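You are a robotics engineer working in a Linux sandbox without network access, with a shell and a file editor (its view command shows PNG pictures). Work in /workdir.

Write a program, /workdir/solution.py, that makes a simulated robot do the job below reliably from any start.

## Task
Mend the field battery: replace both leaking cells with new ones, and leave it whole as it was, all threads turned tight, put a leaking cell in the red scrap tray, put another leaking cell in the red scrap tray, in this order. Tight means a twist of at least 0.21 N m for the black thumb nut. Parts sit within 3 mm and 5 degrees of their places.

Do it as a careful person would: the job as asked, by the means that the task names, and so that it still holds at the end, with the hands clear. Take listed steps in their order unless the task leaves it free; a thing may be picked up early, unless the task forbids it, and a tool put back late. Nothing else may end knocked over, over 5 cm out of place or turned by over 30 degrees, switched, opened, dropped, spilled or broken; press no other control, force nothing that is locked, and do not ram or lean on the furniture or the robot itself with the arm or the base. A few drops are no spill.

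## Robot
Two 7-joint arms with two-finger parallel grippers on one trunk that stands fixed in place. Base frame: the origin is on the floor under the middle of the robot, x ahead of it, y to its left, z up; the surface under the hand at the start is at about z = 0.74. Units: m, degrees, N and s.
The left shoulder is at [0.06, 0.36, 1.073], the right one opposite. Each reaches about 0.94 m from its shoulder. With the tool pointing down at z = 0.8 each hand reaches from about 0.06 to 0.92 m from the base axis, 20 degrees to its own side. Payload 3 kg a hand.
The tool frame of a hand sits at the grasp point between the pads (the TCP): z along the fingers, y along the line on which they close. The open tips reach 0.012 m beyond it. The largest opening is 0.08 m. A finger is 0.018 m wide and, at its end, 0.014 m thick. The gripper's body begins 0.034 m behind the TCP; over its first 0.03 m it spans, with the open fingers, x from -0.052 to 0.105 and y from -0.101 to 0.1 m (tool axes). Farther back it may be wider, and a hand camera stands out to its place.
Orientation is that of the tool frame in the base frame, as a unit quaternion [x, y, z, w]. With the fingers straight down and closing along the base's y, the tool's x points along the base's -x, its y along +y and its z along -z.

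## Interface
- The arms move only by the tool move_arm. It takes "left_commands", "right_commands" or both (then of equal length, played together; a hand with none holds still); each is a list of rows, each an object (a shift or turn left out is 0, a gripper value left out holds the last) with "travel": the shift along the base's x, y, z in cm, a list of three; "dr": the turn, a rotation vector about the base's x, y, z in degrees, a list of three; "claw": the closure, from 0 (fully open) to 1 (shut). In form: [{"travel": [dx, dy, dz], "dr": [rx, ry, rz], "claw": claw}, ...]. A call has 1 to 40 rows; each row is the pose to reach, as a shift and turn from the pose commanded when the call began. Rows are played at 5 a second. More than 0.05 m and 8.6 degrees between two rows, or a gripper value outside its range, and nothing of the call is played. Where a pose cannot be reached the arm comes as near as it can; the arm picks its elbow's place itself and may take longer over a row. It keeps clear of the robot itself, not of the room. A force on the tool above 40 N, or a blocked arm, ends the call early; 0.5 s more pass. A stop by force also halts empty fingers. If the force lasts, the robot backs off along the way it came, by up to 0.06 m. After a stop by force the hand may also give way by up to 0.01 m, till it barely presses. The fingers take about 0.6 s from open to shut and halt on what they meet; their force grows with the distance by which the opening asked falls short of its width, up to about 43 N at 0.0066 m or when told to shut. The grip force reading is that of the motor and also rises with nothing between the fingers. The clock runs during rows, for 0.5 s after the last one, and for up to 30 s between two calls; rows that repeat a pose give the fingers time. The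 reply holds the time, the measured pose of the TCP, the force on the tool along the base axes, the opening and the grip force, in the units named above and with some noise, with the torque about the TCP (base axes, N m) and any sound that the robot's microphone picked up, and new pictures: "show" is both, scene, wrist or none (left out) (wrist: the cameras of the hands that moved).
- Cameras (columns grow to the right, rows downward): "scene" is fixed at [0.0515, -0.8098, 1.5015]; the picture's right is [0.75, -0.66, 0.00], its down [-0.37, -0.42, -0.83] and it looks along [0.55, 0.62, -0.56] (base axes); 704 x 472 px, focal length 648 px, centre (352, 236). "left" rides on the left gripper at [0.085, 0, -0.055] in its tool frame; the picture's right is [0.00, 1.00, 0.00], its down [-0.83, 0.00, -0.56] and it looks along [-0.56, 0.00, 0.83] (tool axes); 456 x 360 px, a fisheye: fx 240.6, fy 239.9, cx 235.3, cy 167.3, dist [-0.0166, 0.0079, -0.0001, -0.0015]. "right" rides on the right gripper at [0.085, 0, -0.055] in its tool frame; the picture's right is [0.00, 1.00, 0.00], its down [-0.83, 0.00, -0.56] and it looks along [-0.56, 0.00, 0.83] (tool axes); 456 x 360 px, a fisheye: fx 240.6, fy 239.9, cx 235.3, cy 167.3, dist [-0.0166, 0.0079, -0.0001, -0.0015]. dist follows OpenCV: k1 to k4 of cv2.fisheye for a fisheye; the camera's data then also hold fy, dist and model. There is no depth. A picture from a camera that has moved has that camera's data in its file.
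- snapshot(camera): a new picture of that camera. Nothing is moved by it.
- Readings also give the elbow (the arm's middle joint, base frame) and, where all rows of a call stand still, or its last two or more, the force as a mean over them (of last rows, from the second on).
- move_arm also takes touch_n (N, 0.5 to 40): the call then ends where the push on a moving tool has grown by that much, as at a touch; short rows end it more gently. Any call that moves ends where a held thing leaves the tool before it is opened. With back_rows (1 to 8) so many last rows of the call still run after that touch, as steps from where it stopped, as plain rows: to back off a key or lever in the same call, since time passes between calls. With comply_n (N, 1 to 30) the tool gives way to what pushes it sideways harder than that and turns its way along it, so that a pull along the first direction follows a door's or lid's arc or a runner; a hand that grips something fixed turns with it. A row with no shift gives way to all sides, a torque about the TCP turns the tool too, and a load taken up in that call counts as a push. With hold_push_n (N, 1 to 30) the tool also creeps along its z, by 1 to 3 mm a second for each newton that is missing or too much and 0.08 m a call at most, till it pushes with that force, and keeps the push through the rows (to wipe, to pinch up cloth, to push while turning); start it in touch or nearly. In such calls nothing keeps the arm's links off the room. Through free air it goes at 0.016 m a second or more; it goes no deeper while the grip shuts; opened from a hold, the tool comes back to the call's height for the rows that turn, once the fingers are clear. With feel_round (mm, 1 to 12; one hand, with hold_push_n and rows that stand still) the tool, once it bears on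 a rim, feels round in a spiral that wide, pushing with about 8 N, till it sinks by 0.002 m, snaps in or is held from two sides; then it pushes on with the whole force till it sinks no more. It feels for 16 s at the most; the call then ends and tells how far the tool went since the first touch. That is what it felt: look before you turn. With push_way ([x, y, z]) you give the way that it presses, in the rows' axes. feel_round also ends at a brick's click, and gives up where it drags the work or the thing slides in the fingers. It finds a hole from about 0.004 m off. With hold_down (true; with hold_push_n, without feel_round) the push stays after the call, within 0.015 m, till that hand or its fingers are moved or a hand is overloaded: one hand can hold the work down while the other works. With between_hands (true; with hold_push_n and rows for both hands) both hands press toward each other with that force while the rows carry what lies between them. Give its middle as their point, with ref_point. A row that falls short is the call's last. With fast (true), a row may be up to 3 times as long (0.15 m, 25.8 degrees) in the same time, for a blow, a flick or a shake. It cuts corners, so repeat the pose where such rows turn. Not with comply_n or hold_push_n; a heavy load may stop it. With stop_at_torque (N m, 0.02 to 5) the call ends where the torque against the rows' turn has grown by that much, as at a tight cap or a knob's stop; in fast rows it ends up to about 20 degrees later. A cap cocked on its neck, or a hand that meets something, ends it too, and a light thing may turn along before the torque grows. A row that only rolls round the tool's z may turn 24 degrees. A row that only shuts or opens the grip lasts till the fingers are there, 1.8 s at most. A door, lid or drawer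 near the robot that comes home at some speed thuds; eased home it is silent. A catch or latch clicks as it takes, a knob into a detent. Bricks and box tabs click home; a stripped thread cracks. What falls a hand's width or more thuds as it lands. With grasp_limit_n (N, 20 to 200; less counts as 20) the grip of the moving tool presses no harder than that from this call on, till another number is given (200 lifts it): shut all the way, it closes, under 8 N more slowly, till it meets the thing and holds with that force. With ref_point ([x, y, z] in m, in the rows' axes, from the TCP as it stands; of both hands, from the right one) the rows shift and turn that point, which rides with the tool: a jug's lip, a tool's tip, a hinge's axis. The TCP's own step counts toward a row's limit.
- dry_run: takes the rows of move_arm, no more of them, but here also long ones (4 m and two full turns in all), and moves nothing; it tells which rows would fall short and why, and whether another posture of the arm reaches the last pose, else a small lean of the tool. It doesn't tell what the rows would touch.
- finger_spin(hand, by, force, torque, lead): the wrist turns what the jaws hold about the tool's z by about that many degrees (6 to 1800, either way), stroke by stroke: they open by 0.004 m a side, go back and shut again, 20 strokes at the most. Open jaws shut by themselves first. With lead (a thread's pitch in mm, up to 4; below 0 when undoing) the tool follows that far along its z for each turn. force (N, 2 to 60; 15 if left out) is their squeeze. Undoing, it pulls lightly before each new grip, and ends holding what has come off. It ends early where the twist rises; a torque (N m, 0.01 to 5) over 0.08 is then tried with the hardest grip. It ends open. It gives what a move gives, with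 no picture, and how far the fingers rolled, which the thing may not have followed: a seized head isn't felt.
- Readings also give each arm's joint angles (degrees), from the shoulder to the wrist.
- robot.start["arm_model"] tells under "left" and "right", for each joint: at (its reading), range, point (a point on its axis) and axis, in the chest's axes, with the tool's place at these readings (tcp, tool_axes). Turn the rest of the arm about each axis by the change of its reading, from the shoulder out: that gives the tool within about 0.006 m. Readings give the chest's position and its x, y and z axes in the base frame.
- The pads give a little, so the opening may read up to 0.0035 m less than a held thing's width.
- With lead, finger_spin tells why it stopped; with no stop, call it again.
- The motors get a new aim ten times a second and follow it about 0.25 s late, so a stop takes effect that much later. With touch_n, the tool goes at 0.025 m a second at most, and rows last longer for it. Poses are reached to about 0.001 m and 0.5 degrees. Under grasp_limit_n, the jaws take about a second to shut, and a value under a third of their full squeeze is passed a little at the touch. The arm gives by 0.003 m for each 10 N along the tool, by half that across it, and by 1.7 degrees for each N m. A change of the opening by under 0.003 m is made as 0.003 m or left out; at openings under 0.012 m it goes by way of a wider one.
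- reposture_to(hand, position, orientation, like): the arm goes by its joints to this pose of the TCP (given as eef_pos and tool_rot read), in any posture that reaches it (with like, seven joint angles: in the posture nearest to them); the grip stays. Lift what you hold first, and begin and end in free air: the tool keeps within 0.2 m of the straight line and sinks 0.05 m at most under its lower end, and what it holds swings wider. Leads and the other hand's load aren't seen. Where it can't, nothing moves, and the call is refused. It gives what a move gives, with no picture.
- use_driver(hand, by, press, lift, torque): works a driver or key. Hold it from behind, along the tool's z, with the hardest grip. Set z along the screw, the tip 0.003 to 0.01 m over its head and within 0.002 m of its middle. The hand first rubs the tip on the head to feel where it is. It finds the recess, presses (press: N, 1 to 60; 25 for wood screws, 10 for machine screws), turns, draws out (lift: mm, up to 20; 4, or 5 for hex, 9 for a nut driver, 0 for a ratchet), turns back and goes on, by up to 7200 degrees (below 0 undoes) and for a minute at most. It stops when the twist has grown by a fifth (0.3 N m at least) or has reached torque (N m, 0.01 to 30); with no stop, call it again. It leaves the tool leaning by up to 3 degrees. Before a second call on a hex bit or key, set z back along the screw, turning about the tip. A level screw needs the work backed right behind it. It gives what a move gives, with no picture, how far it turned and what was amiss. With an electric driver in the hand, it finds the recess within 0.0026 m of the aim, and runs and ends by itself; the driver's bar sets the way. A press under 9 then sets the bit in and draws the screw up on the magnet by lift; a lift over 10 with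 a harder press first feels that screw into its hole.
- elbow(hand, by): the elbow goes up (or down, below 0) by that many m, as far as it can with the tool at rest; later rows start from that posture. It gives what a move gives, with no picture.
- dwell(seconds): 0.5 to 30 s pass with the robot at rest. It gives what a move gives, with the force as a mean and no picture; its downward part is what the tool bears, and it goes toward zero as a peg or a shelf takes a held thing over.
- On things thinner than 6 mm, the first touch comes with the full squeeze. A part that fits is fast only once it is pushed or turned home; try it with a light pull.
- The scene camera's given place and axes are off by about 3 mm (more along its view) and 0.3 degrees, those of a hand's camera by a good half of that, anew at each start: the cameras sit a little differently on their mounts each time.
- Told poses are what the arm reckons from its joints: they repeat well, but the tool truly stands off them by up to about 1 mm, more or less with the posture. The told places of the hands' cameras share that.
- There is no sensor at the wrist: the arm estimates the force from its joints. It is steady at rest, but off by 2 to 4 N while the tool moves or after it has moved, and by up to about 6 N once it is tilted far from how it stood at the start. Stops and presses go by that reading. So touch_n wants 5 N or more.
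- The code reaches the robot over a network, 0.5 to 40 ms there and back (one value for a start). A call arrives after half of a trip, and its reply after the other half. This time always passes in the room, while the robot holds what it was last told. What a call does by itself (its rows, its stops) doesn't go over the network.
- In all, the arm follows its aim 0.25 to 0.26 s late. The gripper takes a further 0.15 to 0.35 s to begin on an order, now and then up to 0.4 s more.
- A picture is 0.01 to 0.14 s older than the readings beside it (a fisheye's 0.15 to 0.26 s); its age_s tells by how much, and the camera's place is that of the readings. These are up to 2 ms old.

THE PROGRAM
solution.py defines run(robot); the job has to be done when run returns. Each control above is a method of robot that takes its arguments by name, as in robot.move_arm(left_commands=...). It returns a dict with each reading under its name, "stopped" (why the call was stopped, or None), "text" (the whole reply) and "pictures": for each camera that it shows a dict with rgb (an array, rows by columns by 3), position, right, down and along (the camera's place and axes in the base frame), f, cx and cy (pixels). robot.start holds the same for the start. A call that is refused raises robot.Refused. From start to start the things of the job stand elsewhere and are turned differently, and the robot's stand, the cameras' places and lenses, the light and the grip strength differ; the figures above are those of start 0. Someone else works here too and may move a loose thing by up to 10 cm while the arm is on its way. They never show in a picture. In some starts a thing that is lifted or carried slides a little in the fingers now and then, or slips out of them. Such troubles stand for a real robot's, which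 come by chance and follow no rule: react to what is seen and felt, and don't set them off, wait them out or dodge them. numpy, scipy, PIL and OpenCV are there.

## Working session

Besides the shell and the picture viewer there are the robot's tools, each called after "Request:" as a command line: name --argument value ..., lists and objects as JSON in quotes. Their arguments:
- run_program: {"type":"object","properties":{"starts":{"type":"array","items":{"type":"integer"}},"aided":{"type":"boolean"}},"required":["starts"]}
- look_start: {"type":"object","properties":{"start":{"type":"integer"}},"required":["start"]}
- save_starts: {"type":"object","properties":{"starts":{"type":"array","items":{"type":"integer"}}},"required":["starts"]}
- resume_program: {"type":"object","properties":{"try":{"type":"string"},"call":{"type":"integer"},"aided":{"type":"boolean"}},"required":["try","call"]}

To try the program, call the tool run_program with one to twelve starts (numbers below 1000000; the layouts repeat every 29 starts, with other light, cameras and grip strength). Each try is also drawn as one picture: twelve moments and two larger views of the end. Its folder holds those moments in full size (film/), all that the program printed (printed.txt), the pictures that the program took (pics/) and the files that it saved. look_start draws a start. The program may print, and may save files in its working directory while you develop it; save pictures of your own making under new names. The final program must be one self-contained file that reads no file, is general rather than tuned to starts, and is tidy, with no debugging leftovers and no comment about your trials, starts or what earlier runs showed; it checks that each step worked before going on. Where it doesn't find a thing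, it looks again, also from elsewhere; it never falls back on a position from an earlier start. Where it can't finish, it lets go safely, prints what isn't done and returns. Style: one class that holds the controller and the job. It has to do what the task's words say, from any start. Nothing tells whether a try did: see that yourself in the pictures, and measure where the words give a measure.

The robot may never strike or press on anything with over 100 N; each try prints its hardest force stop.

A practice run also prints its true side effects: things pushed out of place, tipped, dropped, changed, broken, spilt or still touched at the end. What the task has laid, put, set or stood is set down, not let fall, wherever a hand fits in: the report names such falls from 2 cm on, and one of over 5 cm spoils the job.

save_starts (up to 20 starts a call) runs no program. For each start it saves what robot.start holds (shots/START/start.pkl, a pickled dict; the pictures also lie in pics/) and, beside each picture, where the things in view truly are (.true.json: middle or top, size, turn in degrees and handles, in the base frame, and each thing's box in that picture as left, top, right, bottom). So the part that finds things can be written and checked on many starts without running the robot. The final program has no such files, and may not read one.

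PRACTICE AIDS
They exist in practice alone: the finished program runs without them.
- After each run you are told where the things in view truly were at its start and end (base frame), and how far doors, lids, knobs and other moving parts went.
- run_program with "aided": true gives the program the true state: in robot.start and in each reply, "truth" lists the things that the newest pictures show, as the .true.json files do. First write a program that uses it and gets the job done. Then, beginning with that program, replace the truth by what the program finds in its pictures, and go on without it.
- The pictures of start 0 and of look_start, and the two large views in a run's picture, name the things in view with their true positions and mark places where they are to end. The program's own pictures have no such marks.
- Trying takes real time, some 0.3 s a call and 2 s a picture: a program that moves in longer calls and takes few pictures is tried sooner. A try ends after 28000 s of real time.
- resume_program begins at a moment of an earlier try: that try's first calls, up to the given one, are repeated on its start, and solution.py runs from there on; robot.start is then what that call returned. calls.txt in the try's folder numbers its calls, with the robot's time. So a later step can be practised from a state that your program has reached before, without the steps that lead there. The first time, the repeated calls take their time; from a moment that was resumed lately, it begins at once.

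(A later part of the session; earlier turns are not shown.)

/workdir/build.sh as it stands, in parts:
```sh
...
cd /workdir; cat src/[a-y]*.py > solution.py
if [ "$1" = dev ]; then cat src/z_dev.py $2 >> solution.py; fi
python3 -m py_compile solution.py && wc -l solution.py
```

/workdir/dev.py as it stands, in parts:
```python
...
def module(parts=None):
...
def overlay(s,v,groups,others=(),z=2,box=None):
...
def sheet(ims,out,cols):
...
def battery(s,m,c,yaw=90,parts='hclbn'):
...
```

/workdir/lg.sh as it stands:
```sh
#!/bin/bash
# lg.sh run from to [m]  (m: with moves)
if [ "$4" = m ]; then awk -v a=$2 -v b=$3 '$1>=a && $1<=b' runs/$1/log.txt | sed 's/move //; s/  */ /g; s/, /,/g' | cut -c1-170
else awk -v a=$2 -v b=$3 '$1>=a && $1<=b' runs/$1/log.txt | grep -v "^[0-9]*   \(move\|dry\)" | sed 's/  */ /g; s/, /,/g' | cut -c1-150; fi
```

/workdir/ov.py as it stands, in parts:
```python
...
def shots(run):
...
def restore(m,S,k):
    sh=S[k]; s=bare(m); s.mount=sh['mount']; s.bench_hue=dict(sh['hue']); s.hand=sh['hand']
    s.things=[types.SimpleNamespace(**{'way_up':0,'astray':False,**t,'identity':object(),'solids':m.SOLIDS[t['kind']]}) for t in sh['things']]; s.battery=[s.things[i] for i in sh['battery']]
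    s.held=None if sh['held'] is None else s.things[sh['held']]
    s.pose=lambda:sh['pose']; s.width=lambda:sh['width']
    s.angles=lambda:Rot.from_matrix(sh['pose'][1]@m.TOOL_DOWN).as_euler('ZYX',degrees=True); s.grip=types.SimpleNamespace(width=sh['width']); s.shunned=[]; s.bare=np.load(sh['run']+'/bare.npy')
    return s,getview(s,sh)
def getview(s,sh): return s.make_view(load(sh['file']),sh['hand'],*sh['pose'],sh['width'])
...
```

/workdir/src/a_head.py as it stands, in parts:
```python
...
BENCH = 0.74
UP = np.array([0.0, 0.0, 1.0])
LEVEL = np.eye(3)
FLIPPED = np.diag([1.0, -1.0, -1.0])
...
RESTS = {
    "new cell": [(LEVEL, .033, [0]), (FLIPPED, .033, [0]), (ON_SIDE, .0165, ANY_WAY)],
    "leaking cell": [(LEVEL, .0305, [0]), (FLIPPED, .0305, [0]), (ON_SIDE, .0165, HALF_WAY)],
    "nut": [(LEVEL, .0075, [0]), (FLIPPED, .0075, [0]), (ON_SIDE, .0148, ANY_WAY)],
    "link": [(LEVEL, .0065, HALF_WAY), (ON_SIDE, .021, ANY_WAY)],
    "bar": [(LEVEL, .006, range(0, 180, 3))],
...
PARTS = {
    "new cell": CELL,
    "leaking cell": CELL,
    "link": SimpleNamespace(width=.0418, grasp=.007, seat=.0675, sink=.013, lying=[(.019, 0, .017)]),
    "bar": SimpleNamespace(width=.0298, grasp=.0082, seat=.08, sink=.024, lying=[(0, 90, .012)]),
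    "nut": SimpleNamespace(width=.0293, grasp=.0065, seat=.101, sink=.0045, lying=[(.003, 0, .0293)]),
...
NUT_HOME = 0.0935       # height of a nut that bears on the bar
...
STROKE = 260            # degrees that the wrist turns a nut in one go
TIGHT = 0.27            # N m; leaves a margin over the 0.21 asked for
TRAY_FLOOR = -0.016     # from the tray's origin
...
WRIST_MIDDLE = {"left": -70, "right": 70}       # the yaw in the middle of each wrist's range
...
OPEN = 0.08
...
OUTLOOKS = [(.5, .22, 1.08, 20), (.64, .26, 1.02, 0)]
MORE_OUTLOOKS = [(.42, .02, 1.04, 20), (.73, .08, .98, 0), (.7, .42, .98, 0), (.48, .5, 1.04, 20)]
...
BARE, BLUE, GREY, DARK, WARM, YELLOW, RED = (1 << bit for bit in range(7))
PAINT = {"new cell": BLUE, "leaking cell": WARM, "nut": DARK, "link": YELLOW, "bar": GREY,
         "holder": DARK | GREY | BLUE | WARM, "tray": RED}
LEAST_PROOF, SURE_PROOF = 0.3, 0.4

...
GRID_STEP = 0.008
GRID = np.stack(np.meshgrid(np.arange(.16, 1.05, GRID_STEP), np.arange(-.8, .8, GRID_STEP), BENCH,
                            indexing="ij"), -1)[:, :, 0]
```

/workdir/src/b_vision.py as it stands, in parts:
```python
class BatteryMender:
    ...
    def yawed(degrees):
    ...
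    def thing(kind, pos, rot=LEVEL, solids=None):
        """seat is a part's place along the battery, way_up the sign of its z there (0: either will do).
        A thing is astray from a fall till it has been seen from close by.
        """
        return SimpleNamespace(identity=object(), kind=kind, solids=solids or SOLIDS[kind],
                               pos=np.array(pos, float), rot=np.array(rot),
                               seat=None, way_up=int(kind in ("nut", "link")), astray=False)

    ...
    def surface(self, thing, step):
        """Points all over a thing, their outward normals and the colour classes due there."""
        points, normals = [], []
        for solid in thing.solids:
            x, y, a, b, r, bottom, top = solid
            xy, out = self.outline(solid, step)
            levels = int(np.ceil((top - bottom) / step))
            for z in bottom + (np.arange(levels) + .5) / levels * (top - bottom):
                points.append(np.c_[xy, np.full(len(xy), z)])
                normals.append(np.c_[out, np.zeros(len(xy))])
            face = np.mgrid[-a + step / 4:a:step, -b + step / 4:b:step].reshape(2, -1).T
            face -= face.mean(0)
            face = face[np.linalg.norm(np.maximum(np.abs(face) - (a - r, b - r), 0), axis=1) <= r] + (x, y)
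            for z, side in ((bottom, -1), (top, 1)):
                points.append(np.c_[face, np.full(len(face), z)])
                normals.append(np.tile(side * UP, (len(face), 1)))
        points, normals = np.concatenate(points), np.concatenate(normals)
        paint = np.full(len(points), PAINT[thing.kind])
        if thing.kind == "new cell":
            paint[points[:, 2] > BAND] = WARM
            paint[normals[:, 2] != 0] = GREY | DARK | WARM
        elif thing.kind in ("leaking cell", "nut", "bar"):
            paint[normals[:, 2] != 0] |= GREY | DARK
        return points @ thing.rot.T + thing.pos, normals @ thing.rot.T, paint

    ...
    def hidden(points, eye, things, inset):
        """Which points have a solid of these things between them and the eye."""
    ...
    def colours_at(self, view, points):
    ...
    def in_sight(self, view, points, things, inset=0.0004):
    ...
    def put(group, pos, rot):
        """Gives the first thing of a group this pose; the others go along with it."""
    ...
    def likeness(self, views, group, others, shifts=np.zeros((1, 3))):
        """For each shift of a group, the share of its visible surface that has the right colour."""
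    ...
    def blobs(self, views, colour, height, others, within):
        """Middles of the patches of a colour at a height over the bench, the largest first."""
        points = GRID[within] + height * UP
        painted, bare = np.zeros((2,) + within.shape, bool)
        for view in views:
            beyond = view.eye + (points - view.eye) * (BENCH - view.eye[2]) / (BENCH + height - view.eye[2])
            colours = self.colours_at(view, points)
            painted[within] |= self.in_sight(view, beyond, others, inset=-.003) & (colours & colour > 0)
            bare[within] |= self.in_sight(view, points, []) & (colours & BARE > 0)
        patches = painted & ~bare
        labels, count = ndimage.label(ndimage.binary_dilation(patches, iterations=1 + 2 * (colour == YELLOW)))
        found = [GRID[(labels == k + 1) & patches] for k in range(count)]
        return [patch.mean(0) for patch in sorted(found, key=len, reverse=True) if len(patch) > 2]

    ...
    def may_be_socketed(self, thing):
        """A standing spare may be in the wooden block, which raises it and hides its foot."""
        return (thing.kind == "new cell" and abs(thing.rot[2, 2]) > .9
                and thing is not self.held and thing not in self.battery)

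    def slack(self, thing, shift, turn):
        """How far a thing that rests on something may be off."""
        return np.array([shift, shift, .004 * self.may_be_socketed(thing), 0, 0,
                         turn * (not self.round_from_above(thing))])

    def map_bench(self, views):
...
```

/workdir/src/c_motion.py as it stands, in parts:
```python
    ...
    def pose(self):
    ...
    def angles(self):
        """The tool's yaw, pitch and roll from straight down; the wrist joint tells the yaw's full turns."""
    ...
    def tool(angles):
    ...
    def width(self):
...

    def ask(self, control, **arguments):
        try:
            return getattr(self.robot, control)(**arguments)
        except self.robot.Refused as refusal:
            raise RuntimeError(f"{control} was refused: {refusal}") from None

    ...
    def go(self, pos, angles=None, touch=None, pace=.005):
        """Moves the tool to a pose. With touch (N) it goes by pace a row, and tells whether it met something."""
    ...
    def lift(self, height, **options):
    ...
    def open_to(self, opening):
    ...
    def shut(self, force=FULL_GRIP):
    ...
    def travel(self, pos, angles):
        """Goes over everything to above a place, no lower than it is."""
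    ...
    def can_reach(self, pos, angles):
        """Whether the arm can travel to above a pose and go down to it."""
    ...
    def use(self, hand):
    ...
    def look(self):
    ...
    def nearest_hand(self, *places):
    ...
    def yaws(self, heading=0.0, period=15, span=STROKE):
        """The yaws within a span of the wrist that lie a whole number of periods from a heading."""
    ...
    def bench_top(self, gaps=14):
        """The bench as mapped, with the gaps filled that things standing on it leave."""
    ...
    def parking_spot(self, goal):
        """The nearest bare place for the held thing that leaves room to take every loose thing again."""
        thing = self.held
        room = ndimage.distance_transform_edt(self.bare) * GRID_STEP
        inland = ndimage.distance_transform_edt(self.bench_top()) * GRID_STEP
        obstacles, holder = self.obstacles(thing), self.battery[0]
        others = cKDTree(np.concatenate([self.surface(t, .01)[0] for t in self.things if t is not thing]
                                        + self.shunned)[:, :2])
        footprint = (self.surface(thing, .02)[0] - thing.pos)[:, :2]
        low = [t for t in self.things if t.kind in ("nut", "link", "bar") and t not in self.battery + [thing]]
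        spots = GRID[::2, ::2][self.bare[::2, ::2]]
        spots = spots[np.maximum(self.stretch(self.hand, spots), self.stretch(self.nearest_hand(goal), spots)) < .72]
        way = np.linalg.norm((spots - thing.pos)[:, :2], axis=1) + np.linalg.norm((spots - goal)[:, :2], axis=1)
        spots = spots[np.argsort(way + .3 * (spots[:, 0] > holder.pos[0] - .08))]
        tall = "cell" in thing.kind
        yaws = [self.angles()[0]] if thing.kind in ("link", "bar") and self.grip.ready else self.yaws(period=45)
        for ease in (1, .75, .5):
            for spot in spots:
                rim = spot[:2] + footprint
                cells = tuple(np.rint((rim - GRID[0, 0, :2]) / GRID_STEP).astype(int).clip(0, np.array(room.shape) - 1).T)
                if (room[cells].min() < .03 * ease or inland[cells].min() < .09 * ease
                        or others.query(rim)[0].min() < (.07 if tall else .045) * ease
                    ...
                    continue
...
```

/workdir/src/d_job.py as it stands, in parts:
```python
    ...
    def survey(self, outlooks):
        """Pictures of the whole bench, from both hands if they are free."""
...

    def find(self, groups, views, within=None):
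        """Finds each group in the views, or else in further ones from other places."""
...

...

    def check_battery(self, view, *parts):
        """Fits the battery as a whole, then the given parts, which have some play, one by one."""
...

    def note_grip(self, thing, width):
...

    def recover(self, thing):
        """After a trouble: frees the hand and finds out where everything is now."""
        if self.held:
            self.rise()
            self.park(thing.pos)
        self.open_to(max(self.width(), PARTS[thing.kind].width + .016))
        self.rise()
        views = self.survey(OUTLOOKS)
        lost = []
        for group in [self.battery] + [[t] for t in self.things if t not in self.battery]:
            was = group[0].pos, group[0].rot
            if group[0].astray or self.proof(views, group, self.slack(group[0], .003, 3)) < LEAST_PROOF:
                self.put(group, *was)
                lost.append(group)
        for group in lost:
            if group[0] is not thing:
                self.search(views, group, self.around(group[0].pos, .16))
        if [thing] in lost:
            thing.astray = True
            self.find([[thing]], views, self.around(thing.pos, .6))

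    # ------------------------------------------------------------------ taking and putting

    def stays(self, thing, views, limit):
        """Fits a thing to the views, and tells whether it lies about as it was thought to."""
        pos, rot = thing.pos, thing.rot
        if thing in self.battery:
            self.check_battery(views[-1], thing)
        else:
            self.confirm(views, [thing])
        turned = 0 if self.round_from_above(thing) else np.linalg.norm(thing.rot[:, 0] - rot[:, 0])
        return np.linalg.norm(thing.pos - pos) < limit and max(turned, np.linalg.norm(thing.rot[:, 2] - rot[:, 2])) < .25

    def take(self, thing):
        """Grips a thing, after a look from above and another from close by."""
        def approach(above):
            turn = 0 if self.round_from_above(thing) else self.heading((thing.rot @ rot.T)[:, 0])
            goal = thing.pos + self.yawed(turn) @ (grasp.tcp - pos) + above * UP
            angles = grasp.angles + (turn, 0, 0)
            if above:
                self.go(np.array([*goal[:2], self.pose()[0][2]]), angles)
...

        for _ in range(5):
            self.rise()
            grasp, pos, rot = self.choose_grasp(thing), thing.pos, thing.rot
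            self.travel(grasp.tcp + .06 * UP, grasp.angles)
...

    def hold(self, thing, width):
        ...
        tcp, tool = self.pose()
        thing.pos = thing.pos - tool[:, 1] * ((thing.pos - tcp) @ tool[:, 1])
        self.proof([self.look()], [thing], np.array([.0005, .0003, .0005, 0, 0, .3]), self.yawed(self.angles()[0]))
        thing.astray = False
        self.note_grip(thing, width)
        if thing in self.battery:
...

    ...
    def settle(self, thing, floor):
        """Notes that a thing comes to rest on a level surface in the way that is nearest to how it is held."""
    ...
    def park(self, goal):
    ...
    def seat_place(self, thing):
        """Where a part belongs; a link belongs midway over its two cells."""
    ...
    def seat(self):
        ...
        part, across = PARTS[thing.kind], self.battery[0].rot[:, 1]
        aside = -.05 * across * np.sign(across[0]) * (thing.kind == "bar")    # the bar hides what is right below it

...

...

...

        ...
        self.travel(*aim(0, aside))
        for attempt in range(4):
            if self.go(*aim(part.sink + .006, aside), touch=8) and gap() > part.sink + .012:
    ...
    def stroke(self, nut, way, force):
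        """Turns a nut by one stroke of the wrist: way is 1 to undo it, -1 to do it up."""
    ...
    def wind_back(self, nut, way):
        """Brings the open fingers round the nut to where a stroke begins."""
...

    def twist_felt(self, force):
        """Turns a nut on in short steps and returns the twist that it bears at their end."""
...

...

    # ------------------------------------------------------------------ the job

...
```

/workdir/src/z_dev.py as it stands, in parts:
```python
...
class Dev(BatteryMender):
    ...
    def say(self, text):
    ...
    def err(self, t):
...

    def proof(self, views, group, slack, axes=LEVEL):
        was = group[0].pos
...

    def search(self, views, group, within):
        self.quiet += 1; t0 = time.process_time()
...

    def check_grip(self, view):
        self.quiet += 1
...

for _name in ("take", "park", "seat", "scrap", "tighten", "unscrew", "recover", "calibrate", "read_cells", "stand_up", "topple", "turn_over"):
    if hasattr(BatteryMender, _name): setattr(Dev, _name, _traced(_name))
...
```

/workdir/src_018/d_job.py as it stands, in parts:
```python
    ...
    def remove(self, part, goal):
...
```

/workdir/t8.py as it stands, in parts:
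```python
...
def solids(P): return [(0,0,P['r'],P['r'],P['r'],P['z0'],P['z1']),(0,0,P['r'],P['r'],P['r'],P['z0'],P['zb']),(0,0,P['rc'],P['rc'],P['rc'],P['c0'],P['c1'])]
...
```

View /workdir/v/a.png

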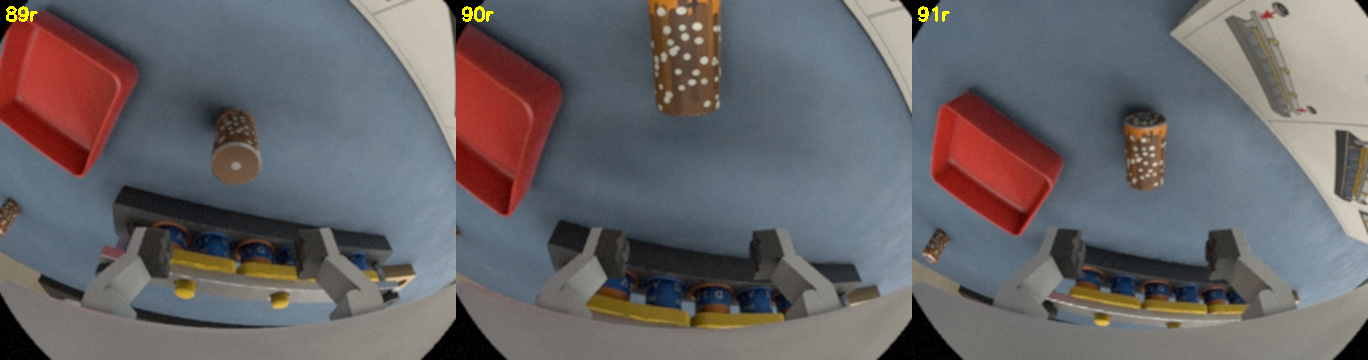

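```bash
cd /workdir && ./lg.sh 022_start11 153 200 m | grep -v "look #\|fit holder\|fit new\|fit tray" | cut -c1-150 | sed -n '1,5p;20,60p'; grep -B3 -A0 "!! " runs/022_start11/log.txt | tail -4 | cut -c1-200;  grep -A30 "new cell slipped" runs/022_start11/log.txt | grep "search\|grasp\|grip" | cut -c1-150
```

```text
154 l t276.6 14r [-10.97,-15.89,0.06] -> [0.5753,-0.048,0.8742] [0.1,0.3,-0.3] F[-0.1,2.2,0.5] T0.04 w0.0287 j7 40.8 
155 grip nut 0.91 [-0.2,-0.2,6.2] pitch 0.2 tilt 0.1 err [-0.5,-0.3,1.0] tilt 1
156 l t279.0 23r [0.05,0.02,-11.25] {'touch_n': 8} -> [0.5759,-0.0474,0.8359] [0.2,-0.0,0.2] F[-1.0,0.5,2.1] T-0.04 w0.0189 j7 41.5 ['stopped in row 8
156 !! park: the nut slipped out of the fingers
156 recover nut [left] t279.0
172 grasp [0.0,0.0,10.0] [-195.0,45.0,0.0] w0.0293 o0.053 easy False merit -0.024 1.2s
173 l t308.1 27r [25.27,-54.22,-14.48] -> [0.6331,-0.0623,0.8754] [164.8,45.3,-0.4] F[0.7,3.8,1.2] T-0.25 w0.0801 j7 -66.8 
174 l t309.2 1r [] 0.33375 -> [0.6331,-0.0622,0.8754] [164.8,45.3,-0.4] F[0.8,3.6,1.2] T-0.24 w0.0528 j7 -66.7 
175 search nut True [0.6318,-0.0631,0.7475] up 1.0 err [-0.2,0.9,-0.5] tilt 0 0.2s
176 l t310.4 2r [-0.13,-0.09,0.0] -> [0.6318,-0.0639,0.8754] [165.2,45.1,0.3] F[1.2,2.9,1.2] T-0.27 w0.0528 j7 -66.8 
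177 l t314.5 18r [0.0,0.08,-8.94] {'touch_n': 8} -> [0.6322,-0.0625,0.786] [164.9,44.7,-0.1] F[0.3,1.4,1.2] T-0.09 w0.0528 j7 -52.0 
178 search nut True [0.6325,-0.0628,0.7475] up 1.0 err [0.5,1.2,-0.5] tilt 0 0.3s
179 l t316.5 6r [0.03,-0.03,-2.8] {'touch_n': 8} -> [0.6323,-0.0626,0.7737] [164.9,45.1,-0.4] F[-0.6,1.9,-0.2] T0.04 w0.0528 j7 -50.2 ["stopped in row
179 !! take: something is in the way to the nut
179 recover nut [left] t316.5
180 l t317.2 1r [] 0.33999999999999997 -> [0.6323,-0.0627,0.7738] [165.0,45.0,-0.3] F[-0.5,1.8,-0.4] T0.04 w0.0528 j7 -50.1 
181 l t318.6 4r [0.0,0.0,10.18] -> [0.6316,-0.0622,0.8757] [165.0,45.0,-0.3] F[1.0,1.4,-0.2] T-0.08 w0.0528 j7 -67.3 
182 l t319.7 1r [] 0.0 -> [0.6317,-0.0622,0.8756] [165.0,45.0,-0.3] F[1.0,1.3,-0.3] T-0.07 w0.0801 j7 -67.3 
183 l t325.4 26r [-13.17,28.22,20.44] -> [0.5003,0.2194,1.0798] [-0.1,20.0,0.2] F[-1.2,0.9,1.4] T0.01 w0.0801 j7 14.4 
185 l t327.1 5r [13.97,4.06,-5.98] -> [0.6399,0.2607,1.0202] [-0.0,0.2,-0.1] F[0.4,1.8,0.7] T0.14 w0.0801 j7 8.2 
187 l t330.4 10r [-25.99,21.93,-0.02] -> [0.3811,0.4794,1.0199] [-0.1,-0.5,0.1] F[-0.6,-0.5,0.3] T0.01 w0.0801 j7 -7.1 
188 r t331.2 1r [] 0.0 -> [0.3794,-0.48,1.019] [0.1,-0.3,-0.1] F[-0.5,-2.1,3.6] T-0.06 w0.0801 j7 -17.3 
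189 r t333.5 9r [12.06,26.0,6.1] -> [0.4998,-0.2201,1.0802] [-0.1,20.1,-0.0] F[0.0,0.1,0.2] T0.09 w0.0801 j7 13.4 
191 r t335.1 5r [14.02,-3.99,-6.02] -> [0.6404,-0.2595,1.02] [-0.0,0.1,-0.2] F[-0.1,-0.1,1.9] T0.04 w0.0801 j7 11.7 
192 fit nut 0.88 at [0.5761,-0.1597,0.7475] h-140.4 up 1.0 moved [-0.1,-0.9,0.0] err [0.1,0.3,-0.5] tilt 0
192 search nut True [0.6327,-0.0635,0.7475] up 1.0 err [0.7,0.5,-0.5] tilt 0 1.8s
193 r t341.2 10r [-26.04,-22.05,0.0] -> [0.3797,-0.48,1.0196] [-0.0,-0.2,0.1] F[-0.5,-0.4,2.5] T-0.01 w0.0801 j7 -17.7 
193 take nut [left] t341.2
194 grasp [0.0,0.0,10.0] [-195.0,45.0,0.0] w0.0293 o0.053 easy False merit -0.030 1.2s
195 l t349.1 27r [25.14,-54.26,-14.44] -> [0.6315,-0.0626,0.8756] [165.1,45.4,-0.1] F[-0.2,-0.3,0.4] T0.03 w0.0801 j7 -64.1 
196 l t350.3 1r [] 0.33375 -> [0.6315,-0.0626,0.8756] [165.1,45.4,-0.1] F[-0.2,-0.2,0.5] T0.02 w0.0528 j7 -64.1 
197 search nut True [0.6318,-0.0629,0.7475] up 1.0 err [-0.2,1.1,-0.5] tilt 0 0.2s
198 l t351.5 2r [0.03,-0.03,0.0] -> [0.6316,-0.0625,0.8757] [165.3,44.7,0.3] F[-0.3,0.5,0.6] T-0.13 w0.0528 j7 -66.3 
199 l t355.6 18r [0.02,-0.04,-8.97] {'touch_n': 8} -> [0.6322,-0.0633,0.7857] [164.9,45.0,0.1] F[1.0,3.2,0.1] T-0.29 w0.0528 j7 -47.5 
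200 search nut True [0.6324,-0.0628,0.7475] up 1.0 err [0.4,1.2,-0.5] tilt 0 0.3s
309   look #59
309   fit new cell 0.72 at [0.6133, -0.311, 0.7764] h-0.0 up -1.0 moved [-0.1, -0.1, 0.0] err [0.3, -0.0, -0.6] tilt 180
310   move r t506.1 6r [0.0, 0.0, 2.8]  {'touch_n': 25} -> [0.6129, -0.311, 0.8267] [60.0, -0.4, -0.1] F[0.2, 0.7, 0.2] T-0.06 w0.015 j7 -49.8 ['stopped in row 6 (right hand): the held thing left the 
310 !! take: the new cell slipped out of the fingers
324 search new cell True [0.6131, -0.3123, 0.773] up -1.0 err [0.1, -1.3, -3.0] tilt 180 0.9s
326   grasp [0.0, 0.0, 22.0] [60.0, 0.0, 0.0] w0.0328 o0.057 easy True merit 0.067 0.1s
```

```bash
cd /workdir && n=$(grep -m1 ' seat  bar' runs/022_start8/log.txt | cut -d' ' -f1); ./lg.sh 022_start8 $((n-8)) $((n+26)) m | cut -c1-140; ./lg.sh 022_start5 342 372 | cut -c1-140
```

```text
358 look #70
358 fit bar 0.93 at [0.4969,-0.0001,0.746] h89.5 up 1.0 moved [-0.3,-0.7,0.0] err [-0.1,-0.1,0.0] tilt 0
359 r t559.6 2r [-0.05,-0.0,0.0] -> [0.4962,0.0004,0.8728] [89.5,0.2,-0.1] F[2.0,0.2,-2.4] T0.07 w0.0536 j7 -42.7 
360 r t563.9 19r [0.07,-0.05,-9.06] {'touch_n': 8} -> [0.4972,0.0003,0.7819] [89.7,0.2,-0.1] F[1.3,0.3,-1.1] T-0.01 w0.0536 j7 -38.9 
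361 look #71
361 fit bar 0.93 at [0.4968,-0.0012,0.746] h89.5 up 1.0 moved [-0.1,-1.1,0.0] err [-0.2,-1.2,0.0] tilt 0
362 r t565.8 6r [-0.04,-0.15,-2.77] {'touch_n': 8} -> [0.4971,-0.0017,0.7539] [89.2,-0.1,0.1] F[2.3,0.0,0.5] T0.05 w0.0536 j7 -38.1 
363 r t566.9 1r [] 1.0 {'grasp_limit_n': 200} -> [0.4971,-0.0017,0.754] [89.2,-0.1,0.1] F[2.4,0.1,0.5] T0.09 w0.0299 j7 -38.1 
364 look #72
364 fit bar 0.71 at [0.497,-0.0012,0.7463] h89.5 up 1.0 moved [-0.1,0.1,0.3] err [-0.0,-1.2,0.3] tilt 0
365 r t568.8 6r [0.0,0.0,2.8] {'touch_n': 25} -> [0.4967,-0.0013,0.7821] [89.2,-0.1,0.1] F[0.9,0.1,-4.0] T0.04 w0.0299 j7 -38.9 
366 r t570.1 4r [0.0,0.0,9.17] -> [0.4963,-0.0018,0.874] [89.2,-0.1,0.1] F[1.3,-0.5,-4.4] T-0.11 w0.0299 j7 -42.6 
366 seat bar [right] t570.1
367 r t571.6 5r [13.92,0.05,-0.02] -> [0.6358,-0.0021,0.8736] [89.2,-0.1,0.1] F[1.8,-1.4,-4.2] T0.02 w0.0299 j7 -50.2 
368 look #73
368 grip bar 0.70 [-0.6,0.1,6.5] pitch 0.8 tilt 0.1 err [-0.3,-1.5,1.1] tilt 0
368 fit holder 0.73 at [0.6843,-0.0008,0.74] h89.8 up 1.0 moved [-1.2,0.1,0.0] 
369 r t573.9 2r [-0.15,0.1,0.1] -> [0.6352,-0.0006,0.8747] [89.7,0.4,-0.2] F[1.6,-0.5,-4.9] T-0.01 w0.0299 j7 -50.1 
370 r t575.2 4r [-0.09,-0.05,-1.82] {'touch_n': 8} -> [0.634,-0.001,0.857] [89.4,0.9,0.2] F[0.8,-0.6,-4.1] T0.01 w0.0299 j7 -49.4 
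371 look #74
371 grip bar 0.75 [-0.6,0.3,6.4] pitch 0.8 tilt 0.1 err [-0.3,-0.4,1.6] tilt 1
371 fit holder 0.74 at [0.6855,-0.0004,0.74] h89.7 up 1.0 moved [1.2,0.4,0.0] 
372 r t579.2 11r [5.18,-0.0,-0.16] {'touch_n': 8} -> [0.6852,-0.0009,0.8547] [89.4,0.9,0.2] F[1.3,-0.2,-3.8] T-0.07 w0.0299 j7 -52.3 
373 r t580.7 18r [0.0,0.0,-3.4] {'touch_n': 6} -> [0.6856,-0.0009,0.85] [89.6,0.5,0.2] F[0.4,-0.7,-3.1] T-0.02 w0.0299 j7 -52.7 ["stopped in
374 r t581.6 2r [0.0,0.0,0.64] -> [0.6855,-0.0004,0.8571] [89.6,1.0,-0.0] F[1.0,-0.1,-3.5] T-0.04 w0.0299 j7 -52.4 
375 r t584.1 10r [-4.97,-0.04,-0.07] {'touch_n': 8} -> [0.6361,-0.0013,0.8558] [89.4,0.6,-0.0] F[2.3,0.4,-3.7] T-0.03 w0.0299 j7 -49.4 
376 look #75
376 grip bar 0.75 [-0.6,0.4,6.1] pitch 0.8 tilt 0.1 err [-0.2,-0.8,1.7] tilt 0
376 fit holder 0.76 at [0.6846,-0.0002,0.74] h89.8 up 1.0 moved [-0.8,0.2,0.0] 
377 r t588.1 10r [4.89,0.06,-0.07] {'touch_n': 8} -> [0.6848,-0.0007,0.8549] [89.2,0.7,0.1] F[0.8,-0.6,-6.1] T0.03 w0.0299 j7 -52.2 
378 r t589.6 18r [0.0,0.0,-3.4] {'touch_n': 6} -> [0.6849,-0.0009,0.8504] [89.4,0.6,0.1] F[0.2,-0.5,-4.5] T0.06 w0.0299 j7 -52.3 ["stopped i
379 r t590.5 2r [0.0,0.0,0.57] -> [0.6849,-0.0011,0.8555] [89.4,0.7,0.1] F[0.3,0.3,-3.8] T-0.01 w0.0299 j7 -52.2 
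380 r t593.0 10r [-4.99,0.05,0.06] {'touch_n': 8} -> [0.6352,0.0002,0.8568] [89.4,0.6,-0.0] F[2.3,0.6,-5.4] T0.06 w0.0299 j7 -49.2 
381 look #76
381 grip bar 0.61 [-0.5,0.3,6.9] pitch 0.8 tilt 0.1 err [-0.1,-1.4,0.9] tilt 0
381 fit holder 0.71 at [0.6848,-0.0,0.74] h89.8 up 1.0 moved [0.2,0.2,0.0] 
382 r t596.9 10r [4.99,-0.06,-0.09] {'touch_n': 8} -> [0.6843,-0.0007,0.8557] [89.2,0.7,0.1] F[0.2,-0.2,-3.1] T0.05 w0.0299 j7 -52.1 
383 r t601.1 18r [0.0,0.0,-3.4] {'touch_n': 6} -> [0.6849,-0.0009,0.8281] [89.4,0.6,0.1] F[0.9,-1.4,-3.8] T0.14 w0.0299 j7 -52.0 ["stopped i
384 r t602.2 1r [] 0.4275 -> [0.685,-0.0007,0.8282] [89.4,1.0,-0.2] F[0.7,0.0,-2.0] T0.05 w0.0461 j7 -51.7 
385 r t603.1 2r [0.0,0.0,3.0] -> [0.6843,0.0,0.8584] [89.3,0.9,-0.2] F[1.3,-1.7,-1.7] T0.08 w0.0461 j7 -51.9 
386 look #77
386 fit holder 0.75 at [0.6851,0.0011,0.74] h89.7 up 1.0 moved [0.2,1.1,0.0] 
386 fit bar 0.73 at [0.6851,0.0012,0.82] h89.7 up 1.0 moved [0.0,0.0,0.0] err [0.1,1.2,-0.0] tilt 0
386 take nut [right] t603.1
387 r t604.6 2r [0.0,0.0,1.42] -> [0.685,-0.0009,0.8718] [89.4,1.1,-0.1] F[2.3,0.4,-1.7] T0.01 w0.0461 j7 -52.1 
388 grasp [0.0,0.0,6.0] [0.0,0.0,0.0] w0.0293 o0.053 easy True merit 0.078 0.2s
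389 r t607.9 13r [-10.92,-11.2,0.09] -> [0.5758,-0.1122,0.8735] [-0.0,-0.2,0.1] F[3.0,-1.4,-3.2] T0.01 w0.0461 j7 25.6 
390 r t608.8 1r [] 0.33375 -> [0.5754,-0.1127,0.8729] [0.0,-0.2,0.0] F[2.3,0.1,-2.9] T0.07 w0.0529 j7 25.6 
391 look #78
391 fit nut 0.97 at [0.5762,-0.1131,0.7475] h-150.4 up 1.0 moved [0.4,-0.2,0.0] err [1.2,-1.1,-0.5] tilt 0
392 r t609.8 2r [0.08,-0.04,0.0] -> [0.5761,-0.1129,0.873] [-0.1,-0.2,0.1] F[1.2,0.2,-3.0] T0.11 w0.0529 j7 25.5 
342 look #67
342 fit holder 0.66 at [0.6852,-0.0518,0.74] h89.7 up 1.0 moved [1.9,-1.7,0.0] 
342 fit leaking cell 0.76 at [0.5904,0.402,0.7705] h0.4 up -1.0 moved [-1.6,0.7,0.0] err [-2.6,-1.0,0.5] tilt 180
342 fit leaking cell 0.86 at [0.478,0.3856,0.7705] h-1.0 up 1.0 moved [-1.5,0.2,0.0] err [-3.0,-1.4,0.5] tilt 0
342 fit nut 0.83 at [0.5765,-0.2093,0.7475] h-141.5 up 1.0 moved [0.1,-0.8,0.0] err [0.5,-0.3,-0.5] tilt 0
342 fit nut 0.87 at [0.5764,0.0313,0.7475] h-10.5 up 1.0 moved [1.0,-0.0,0.0] err [0.4,-0.7,-0.5] tilt 0
342 fit tray 0.60 at [0.5539,0.2372,0.76] h98.5 up 1.0 moved [-2.2,-1.5,0.0] err [-4.1,0.2,0.0] tilt 0
342 search bar True [0.4967,-0.0664,0.746] up 1.0 err [0.7,-1.4,-0.0] tilt 0 6.1s
343 take bar [right] t566.6
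344 grasp [0.0,0.0,8.0] [89.0,0.0,0.0] w0.0298 o0.054 easy True merit 0.080 0.0s
347 look #68
347 search bar True [0.4945,-0.0858,0.746] up 1.0 err [-1.5,-20.8,-0.0] tilt 0 0.3s
348 grasp [0.0,0.0,8.0] [88.0,0.0,0.0] w0.0298 o0.054 easy True merit 0.082 0.0s
351 look #69
351 search bar True [0.4949,-0.086,0.746] up 1.0 err [-1.1,-21.0,-0.0] tilt 0 0.4s
354 look #70
354 search bar True [0.4939,-0.1215,0.746] up 1.0 err [-2.1,-56.5,-0.0] tilt 0 0.7s
356 grasp [0.0,0.0,8.0] [88.0,0.0,0.0] w0.0298 o0.054 easy True merit 0.082 0.0s
359 look #71
359 search bar True [0.4932,-0.1574,0.746] up 1.0 err [-2.8,-92.4,-0.0] tilt 0 0.4s
360 grasp [0.0,0.0,8.0] [88.0,0.0,0.0] w0.0298 o0.054 easy True merit 0.079 0.0s
363 look #72
363 search bar True [0.4939,-0.1395,0.746] up 1.0 err [-2.1,-74.5,-0.0] tilt 0 0.3s
364 grasp [0.0,0.0,8.0] [88.0,0.0,0.0] w0.0298 o0.054 easy True merit 0.082 0.0s
367 look #73
367 search bar True [0.4937,-0.139,0.746] up 1.0 err [-2.3,-74.0,-0.0] tilt 0 0.3s
370 look #74
370 search bar True [0.4935,-0.1408,0.746] up 1.0 err [-2.5,-75.8,-0.0] tilt 0 0.6s
```

```bash
cd /workdir && cp -r src src_022 && python3 - <<'E'
def sub(p,old,new,cnt=1):
    s=open(p).read(); assert s.count(old)>=1,(p,old); open(p,'w').write(s.replace(old,new) if cnt==0 else s.replace(old,new,cnt))
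def block(p,a,b,new):
    s=open(p).read(); i=s.index(a); j=s.index(b,i); open(p,'w').write(s[:i]+new+s[j:])
V='src/b_vision.py'; J='src/d_job.py'; H='src/a_head.py'; M='src/c_motion.py'

sub(V,'''        A thing is astray from a fall till it has been seen from close by.
''','''        A thing is astray from a fall till it is gripped, and perched if it has landed on or against something.
''')
sub(V,'way_up=int(kind in ("nut", "link")), astray=False)','way_up=int(kind in ("nut", "link")), astray=False, perched=False)')
sub(V,'''            paint[normals[:, 2] != 0] |= GREY | DARK
''','''            paint[normals[:, 2] != 0] |= GREY | DARK | WARM
''')
block(V,'    def search(self','    def proof(self','''    def resting_guesses(self, views, group, others, within):
        """Likely poses of a group that rests on the bench, the best first."""
        lead = group[0]
        colour, height = (YELLOW, .07) if lead.kind == "holder" else (PAINT[lead.kind], RESTS[lead.kind][0][1])
        span = .06 if lead.kind in ("holder", "bar") else .025
        shifts = np.mgrid[-6:7, -6:7, 0:1].reshape(3, -1).T * span / 6
        guesses = []
        for middle in self.blobs(views, colour, height, others, within)[:6]:
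            near = self.nearest_views(views, middle)
            for rest, rise, headings in RESTS[lead.kind]:
                tried = []
                for heading in headings:
                    self.put(group, middle + rise * UP, self.yawed(heading) @ rest)
                    shares = self.likeness(near, group, others, shifts)
                    best = shifts[shares > shares.max() - .02].mean(0)
                    tried.append((shares.max(), lead.pos + best, lead.rot))
                guesses.append(max(tried, key=lambda guess: guess[0]))
        return [guess[1:] for guess in sorted(guesses, key=lambda guess: -guess[0])[:7]]

    def perched_guesses(self, views, thing, others, middle):
        """Likely poses of a thing that may lie anyhow near a place, from the colours that nothing else explains."""
        step, reach = .004, .09 + thing.solids[0][2]
        corner = np.array([middle[0] - reach, middle[1] - reach, BENCH])
        shape = np.array([2 * reach // step, 2 * reach // step, .14 // step], int)
        voxels = corner + step * np.indices(shape).reshape(3, -1).T
        evidence = []
        for view in views:
            colours = self.colours_at(view, voxels)
            seen, new = self.in_sight(view, voxels, others), colours.copy()
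            index = np.flatnonzero(seen & (colours & ~np.uint8(BARE) > 0))
            beyond = self.behind(view, voxels[index])
            for other in others:
                new[index[self.hidden(beyond, view.eye, [other], -.001)]] &= ~np.uint8(PAINT[other.kind])
            evidence.append((seen, colours, new))
        points, normals, paint = self.surface(self.thing(thing.kind, (0, 0, 0)), np.sqrt(thing.solids[0][2]) / 16)

        def merits(pos, rot):
            placed = pos[:, None] + points @ rot.transpose(0, 2, 1)
            cells = np.rint((placed - corner) / step).astype(int)
            index = np.ravel_multi_index(np.moveaxis(cells, -1, 0), shape, mode="clip")
            outside = ((cells < 0) | (cells >= shape)).any(-1)
            gain, total = 0, 0
            for view, (seen, colours, new) in zip(views, evidence):
                rays = (view.eye - pos) / np.linalg.norm(view.eye - pos, axis=1, keepdims=True)
                area = np.maximum(np.einsum("pi,pij->pj", rays, rot) @ normals.T, 0)
                worth = seen[index] * (1.4 * (colours[index] & paint > 0) + .6 * (new[index] & paint > 0) - 1)
                gain, total = gain + (area * np.where(outside, -1, worth)).sum(1), total + area.sum(1)
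            return gain / total

        chance = np.random.default_rng(0)
        key = PAINT[thing.kind]
        votes = sum(seen * (1.4 * (colours & key > 0) + .6 * (new & key > 0) - 1) for seen, colours, new in evidence)
        likely = voxels[np.argsort(-ndimage.gaussian_filter(votes.reshape(shape), 1.5), axis=None)[:1500]]
        pos, rot = likely[chance.integers(len(likely), size=8000)], Rotation.random(8000, chance).as_matrix()
        climbers = []
        for start in np.argsort(-merits(pos, rot))[:20]:
            at, turned = pos[start], rot[start]
            for spread in np.geomspace(.3, .03, 12):
                jolts = chance.normal(size=(80, 6)) * spread * chance.random((80, 1))
                jolts[0] = 0
                tried_pos = at + jolts[:, :3] * (2 * thing.solids[0][2], .03, .03) @ turned.T
                tried_rot = turned @ Rotation.from_rotvec(jolts[:, 3:] * (2, *[.03 / reach * 6] * 2)).as_matrix()
                merit = merits(tried_pos, tried_rot)
                at, turned = tried_pos[merit.argmax()], tried_rot[merit.argmax()]
            climbers.append((merit.max(), at, turned))
        return [guess[1:] for guess in sorted(climbers, key=lambda guess: -guess[0])[:8] if guess[0] > .3]

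    @staticmethod
    def behind(view, points):
        """Where the lines of sight through these points meet the bench."""
        return view.eye + (points - view.eye) * (BENCH - view.eye[2]) / (points[:, 2:] - view.eye[2])

    @staticmethod
    def nearest_views(views, pos):
        return sorted(views, key=lambda view: np.linalg.norm(view.eye - pos))[:5]

    def search(self, views, group, within, to_beat=LEAST_PROOF, near=None):
        """Looks for a group on the bench and, if need be, perched near a place.

        Moves it to where it is and tells whether it was found.
        """
        lead = group[0]
        others = [thing for thing in self.things if thing not in group]
        checked = [(to_beat, lead.pos, lead.rot, lead.perched)]

        def check(guesses, perched):
            lead.perched = perched
            for pos, rot in guesses:
                self.put(group, pos, rot)
                proof = self.proof(self.nearest_views(views, pos), group, self.slack(lead, .006, 8))
                if perched or within[self.cell(lead.pos)]:
                    checked.append((proof - .08 * perched, lead.pos, lead.rot, perched))
            return max(checked, key=lambda guess: guess[0])

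        best = check(self.resting_guesses(views, group, others, within), False)
        if near is not None and best[0] < .7:
            best = check(self.perched_guesses(self.nearest_views(views, near), lead, others, near), True)
        proof, pos, rot, lead.perched = best
        self.put(group, pos, rot)
        return proof > to_beat

    @staticmethod
    def cell(points):
        """The index of points in the bench's map."""
        return tuple(np.rint((points[..., :2] - GRID[0, 0, :2]) / GRID_STEP).astype(int)
                     .clip(0, np.array(GRID.shape[:2]) - 1).T)

''')
sub(V,'''            beyond = view.eye + (points - view.eye) * (BENCH - view.eye[2]) / (BENCH + height - view.eye[2])
''','''            beyond = self.behind(view, points)
''')
sub(V,'''        return (thing.kind == "new cell" and abs(thing.rot[2, 2]) > .9
''','''        return (thing.kind == "new cell" and abs(thing.rot[2, 2]) > .9 and not thing.perched
''')
sub(V,'''        """How far a thing that rests on something may be off."""
''','''        """How far a thing that rests on something may be off."""
        if thing.perched:
            return np.repeat([shift, turn], 3)
''')
sub(M,'''                cells = tuple(np.rint((rim - GRID[0, 0, :2]) / GRID_STEP).astype(int).clip(0, np.array(room.shape) - 1).T)
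''','''                cells = self.cell(rim)
''')
sub(H,'LEAST_PROOF, SURE_PROOF = 0.3, 0.4','LEAST_PROOF, SURE_PROOF = 0.3, 0.5')

block(J,'    def find(self','    def check_battery','''    def inspect(self, pos):
        """Pictures of a place from all sides."""
        self.use(self.nearest_hand(pos))
        self.open_to(OPEN)
        views = []
        for yaw in sorted(self.yaws(0, 90, 330), reverse=bool(self.angles()[0] > WRIST_MIDDLE[self.hand])):
            above = np.array([*pos[:2], BENCH + .19]) - self.yawed(yaw) @ (.02, 0, 0)
            if self.can_reach(above, np.array([yaw, 0, 0])):
                self.travel(above, (yaw, 0, 0))
                views.append(self.look())
        return views

    def find(self, groups, views, within=None, near=None):
        """Finds each group in the views, or else in further ones from other places."""
        looked_further = False
        for group in groups:
            while not self.search(views, group, self.bench_top() if within is None else within, near=near):
                if looked_further:
                    raise RuntimeError(f"the {group[0].kind} is nowhere to be seen")
                views, looked_further = views + self.survey(MORE_OUTLOOKS), True
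            self.things += [thing for thing in group if thing not in self.things]
        return views

    def around(self, pos, radius):
        """The part of the bench near a place where a thing can have got to."""
        return self.bench_top(8) & (np.linalg.norm(GRID[..., :2] - pos[:2], axis=-1) < radius)

    def confirm(self, views, group):
        """Fits a group where it should be; in doubt, also looks for a better fit nearby in the newest view."""
        lead = group[0]
        pos, rot = lead.pos, lead.rot
        proof = self.proof(views, group, self.slack(lead, .004, 3))
        if proof > SURE_PROOF and (lead.perched or not lead.astray):
            return
        if proof < LEAST_PROOF:
            self.put(group, pos, rot)
        to_beat = max(proof + .08, LEAST_PROOF)
        if not self.search(views[-1:], group, self.around(pos, .16), to_beat) and proof < LEAST_PROOF:
            lead.astray = True
            raise RuntimeError(f"the {lead.kind} is not where it was")

''')
block(J,'    def recover(self','    # ------------------------------------------------------------------ taking','''    def recover(self, thing):
        """After a trouble: frees the hand and finds out where everything is now."""
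        if self.held:
            self.rise()
            self.park(thing.pos)
        self.open_to(max(self.width(), PARTS[thing.kind].width + .016))
        self.rise()
        views = self.inspect(thing.pos) + self.survey(OUTLOOKS)
        if thing in self.battery:
            self.battery.remove(thing)
            thing.astray = True
        self.things.remove(thing)
        try:
            for group in [self.battery] + [[other] for other in self.things if other not in self.battery]:
                lead, pos, rot = group[0], group[0].pos, group[0].rot
                if self.proof(self.nearest_views(views, pos), group, self.slack(lead, .003, 3)) < LEAST_PROOF:
                    self.put(group, pos, rot)
                    self.search(views, group, self.around(pos, .16))
        finally:
            self.things.append(thing)
        if not self.is_seated(thing, views):
            thing.astray = True
            self.find([[thing]], views, self.around(thing.pos, .6), near=thing.pos)

    def is_seated(self, thing, views):
        """Whether a part is in its place on the battery; if so, notes that."""
        if thing.seat is None or any(part.seat == thing.seat and PARTS[part.kind] is PARTS[thing.kind]
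                                     for part in self.battery[1:]):
            return False
        pos, rot, place = thing.pos, thing.rot, self.seat_place(thing)
        if np.linalg.norm((pos - place)[:2]) < .06:
            thing.perched, fits = True, []
            for lower in (0, .0075) if thing.kind == "nut" else (0,):
                self.put([thing], place - lower * UP, self.battery[0].rot @ (LEVEL if rot[2, 2] > 0 else FLIPPED))
                proof = self.proof(self.nearest_views(views, place), [thing], self.slack(thing, .002, 2))
                fits.append((proof, thing.pos, thing.rot))
            proof, thing.pos, thing.rot = max(fits, key=lambda fit: fit[0])
            off = thing.pos - place
            if proof > SURE_PROOF and max(np.linalg.norm(off[:2]), off[2]) < .003 and abs(thing.rot[2, 2]) > .997:
                self.settle(thing, BENCH)
                thing.pos = place + min(off[2], 0) * UP * (thing.kind == "nut")
                thing.astray = thing.perched = False
                self.battery.append(thing)
                return True
        self.put([thing], pos, rot)
        return False

''')
sub(J,'''        for _ in range(5):
            self.rise()
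            grasp, pos''','''        if thing.kind == "bar" and thing not in self.battery:
            self.overlook(thing)
        for _ in range(5):
            self.rise()
            grasp, pos''')
sub(J,'''    def take(self, thing):''','''    def overlook(self, bar):
        """Finds the bar in a picture that shows both its ends, which those from close by do not."""
        yaw = min(self.yaws(self.heading(bar.rot[:, 1]), 180), key=abs)
        self.travel(np.array([*bar.pos[:2], BENCH + .2]), (yaw, 0, 0))
        bar.astray = True
        self.confirm([self.look()], [bar])

    def take(self, thing):''')
sub(J,'''        thing.pos = thing.pos - tool[:, 1] * ((thing.pos - tcp) @ tool[:, 1])
''','''        closing = tool[:, 1] @ thing.rot
        if abs(closing[2]) > .7 or thing.kind in ("link", "bar") and abs(closing[1]) > .7:
            squared = np.round(closing / np.abs(closing).max() * .51)
        else:
            squared = closing * (1, 1, 0)
        thing.rot = thing.rot @ Rotation.align_vectors([closing], [squared])[0].as_matrix()
        thing.pos = thing.pos - tool[:, 1] * ((thing.pos - tcp) @ tool[:, 1])
''')
sub(J,'''        thing.astray = False
        self.note_grip(thing, width)''','''        thing.astray = thing.perched = False
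        self.note_grip(thing, width)''')
sub(J,'for attempt in range(4):','for attempt in range(6):')
sub(J,'aside = -.05 * across','aside = -.07 * across')
block(J,'    def twist_felt','    # ------------------------------------------------------------------ the job','''    def twist_felt(self):
        """Turns a nut on in short steps, till the fingers slip on it if it is home, and returns the peak twist."""
        self.shut()
        twists = []
        for _ in range(8):
            self.twist(-20)
            twists.append(self.torque())
        return float(np.mean(sorted(twists)[-3:]))

    def tighten(self, nut):
        """Runs a nut down its stud and tightens it. The torque reading's zero is taken while it runs freely."""
        home, idle = self.battery[0].pos[2] + NUT_HOME, []
        self.go(nut.pos + PARTS["nut"].grasp * UP, touch=8)
        while nut.pos[2] > home + 1e-5:
            self.stroke(nut, -1, 20)
            idle.append(self.torque())
        for _ in range(6):
            self.wind_back(nut, -1)
            twist = self.twist_felt() - np.median(idle)
            if twist > TIGHT:
                break
        self.open_to(PARTS["nut"].width + .016)
        self.lift(.03)
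        if twist < TIGHT:
            raise RuntimeError(f"a nut bears only {twist:.2f} N m")
        print(f"A nut is tight at {twist:.2f} N m.")

''')
sub(M,'''    def ask(self''','''    def torque(self):
        return self.state[self.hand + "_ft_torque"][2]

    def ask(self''')
sub(H,'TIGHT = 0.27 ','TIGHT = 0.3  ')
Z='src/z_dev.py'
block(Z,'    def search(self','    def check_grip','''    def search(self, views, group, *a, **k):
        self.quiet += 1; t0 = time.process_time()
        ok = super().search(views, group, *a, **k)
        t = group[0]; was = t.pos, t.rot
        p = self.proof(self.nearest_views(views, t.pos), group, np.zeros(6)); self.put(group, *was)
        self.quiet -= 1
        self.say(f"search {t.kind} {ok} {p:.2f} {'PERCHED ' * t.perched}{np.round(t.pos, 4).tolist()} up {t.rot[2, 2]:.2f} {self.err(t)} {time.process_time() - t0:.1f}s")
        return ok

''')
sub(Z,'"stand_up", "topple", "turn_over"','"drag"')
E
cat > x_drop.py <<'E'


class Dropper(Dev):
    """Practice only: lets go at random while carrying, to exercise the recovery."""
    MEAN = 22.0
    KINDS = ("nut", "bar", "link", "new cell", "leaking cell")

    def __init__(self, robot):
        super().__init__(robot)
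        self.rng = np.random.default_rng(); self.count = {}

    def play(self, rows, **options):
        t = self.held
        if t and t.kind in self.KINDS and "travel" in rows[0] and len(rows) > 1 and options.get("touch_n") != 6 and self.count.get(id(t), 0) < 2:
            k = int(self.rng.exponential(self.MEAN) / .25)
            if k < len(rows):
                self.count[id(t)] = self.count.get(id(t), 0) + 1
                rows = [dict(r) for r in rows[:k + 3]]
                rows[k]["claw"] = float(max(0, 1 - (self.grip.width + .005) / OPEN))
                self.state = self.ask("move_arm", **{self.hand + "_commands": rows})
                self.say(f"DROP {t.kind} at {np.round(self.pose()[0] - self.battery[0].pos, 3).tolist()} from battery")
                return super().play([{"claw": 1.0}])
        return super().play(rows, **options)


def run(robot):
    Dropper(robot).run()
E
./build.sh dev x_drop.py; python3 - <<'E'
from scipy.spatial.transform import Rotation as R
import numpy as np, scipy
print(scipy.__version__, R.align_vectors([[0,1,.2]],[[0,1,0]])[0].as_rotvec(), R.random(2,np.random.default_rng(0)).as_quat().shape)
E
```

```text
1467 solution.py
1.16.1 [0.19739556 0.         0.        ] (2, 4)
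```

```bash
cd /workdir && sed -i "s/{'way_up':0,'astray':False,/{'way_up':0,'astray':False,'perched':False,/" ov.py && cat > t10.py <<'E'
# python3 t10.py RUN kind first last : perched search on those shots
from ov import *
import time
m=module(); run=sys.argv[1]; S=shots(run); a,b=int(sys.argv[3]),int(sys.argv[4])
s,_=restore(m,S,b); V=[getview(s,S[k]) for k in range(a,b+1)]
t=[t for t in s.things if t.kind==sys.argv[2] and (t.astray or len(sys.argv)>5)][0]
others=[o for o in s.things if o is not t]
N={"new cell": "blue dry cell", "leaking cell": "leaking cell", "nut": "black thumb nut", "link": "yellow cell link","bar": "clamp bar"}
T=[x for k in range(a,b+1) for x in S[k]['truth'] if x['name']==N[t.kind] and 'centre' in x]
T=[x for x in T if all(np.linalg.norm(o.pos+o.rot[:,2]*.0115*(o.kind=='link')-x['centre'])>.008 for o in others if o.kind==t.kind)]
print('lost at',t.pos.round(3),'truth',[(x['centre'],x['tilt']) for x in T[:1]])
t0=time.time(); near=t.pos; W=s.nearest_views(V,near); G=s.perched_guesses(W,t,others,near); print(time.time()-t0)
t.perched=True; R=[]
for p,r in G:
    t.pos,t.rot=p,r; q=s.proof(W,[t],s.slack(t,.006,8)); R.append((q,t.pos,t.rot))
    print(p.round(3),r[:,2].round(2),'->',round(q,2),t.pos.round(4),t.rot[:,2].round(2))
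if R: _,t.pos,t.rot=max(R,key=lambda x:x[0])
sheet([cv2.resize(overlay(s,v,[[t]],others),None,fx=.5,fy=.5,interpolation=cv2.INTER_AREA) for v in W[:3]],'v/a.png',3)
E
./lg.sh 022_start4 190 207 | grep look; python3 t10.py runs/022_start4 bar 36 39
```

```text
191 look #33
198 look #34
200 look #35
204 look #36
206 look #37
lost at [0.772 0.112 0.746] truth [([0.585, 0.05, 0.82], 0)]
47.99497890472412
[0.791 0.113 0.748] [-0.76 -0.01 -0.65] -> 0.28 [0.7896 0.115  0.7583] [-0.58 -0.09 -0.81]
[0.787 0.112 0.76 ] [ 0.69 -0.08 -0.72] -> 0.3 [0.7893 0.1125 0.752 ] [ 0.64 -0.12 -0.76]
[0.796 0.108 0.75 ] [-0.52 -0.07 -0.85] -> 0.28 [0.7966 0.1074 0.7523] [-0.58 -0.04 -0.81]
[0.794 0.113 0.759] [-0.55 -0.05 -0.84] -> 0.29 [0.7914 0.1145 0.765 ] [-0.64 -0.   -0.77]
[0.796 0.132 0.746] [-0.86 -0.04 -0.51] -> 0.23 [0.7986 0.1269 0.7387] [-0.91 -0.05 -0.41]
[0.792 0.121 0.763] [0.56 0.07 0.83] -> 0.36 [0.7903 0.1227 0.7647] [0.37 0.11 0.92]
[0.797 0.135 0.748] [-0.68 -0.02  0.73] -> 0.28 [0.7941 0.1358 0.7449] [-0.64  0.01  0.77]
[0.806 0.124 0.739] [-0.47 -0.05 -0.88] -> 0.24 [0.8061 0.1192 0.7397] [-0.58 -0.04 -0.81]
```

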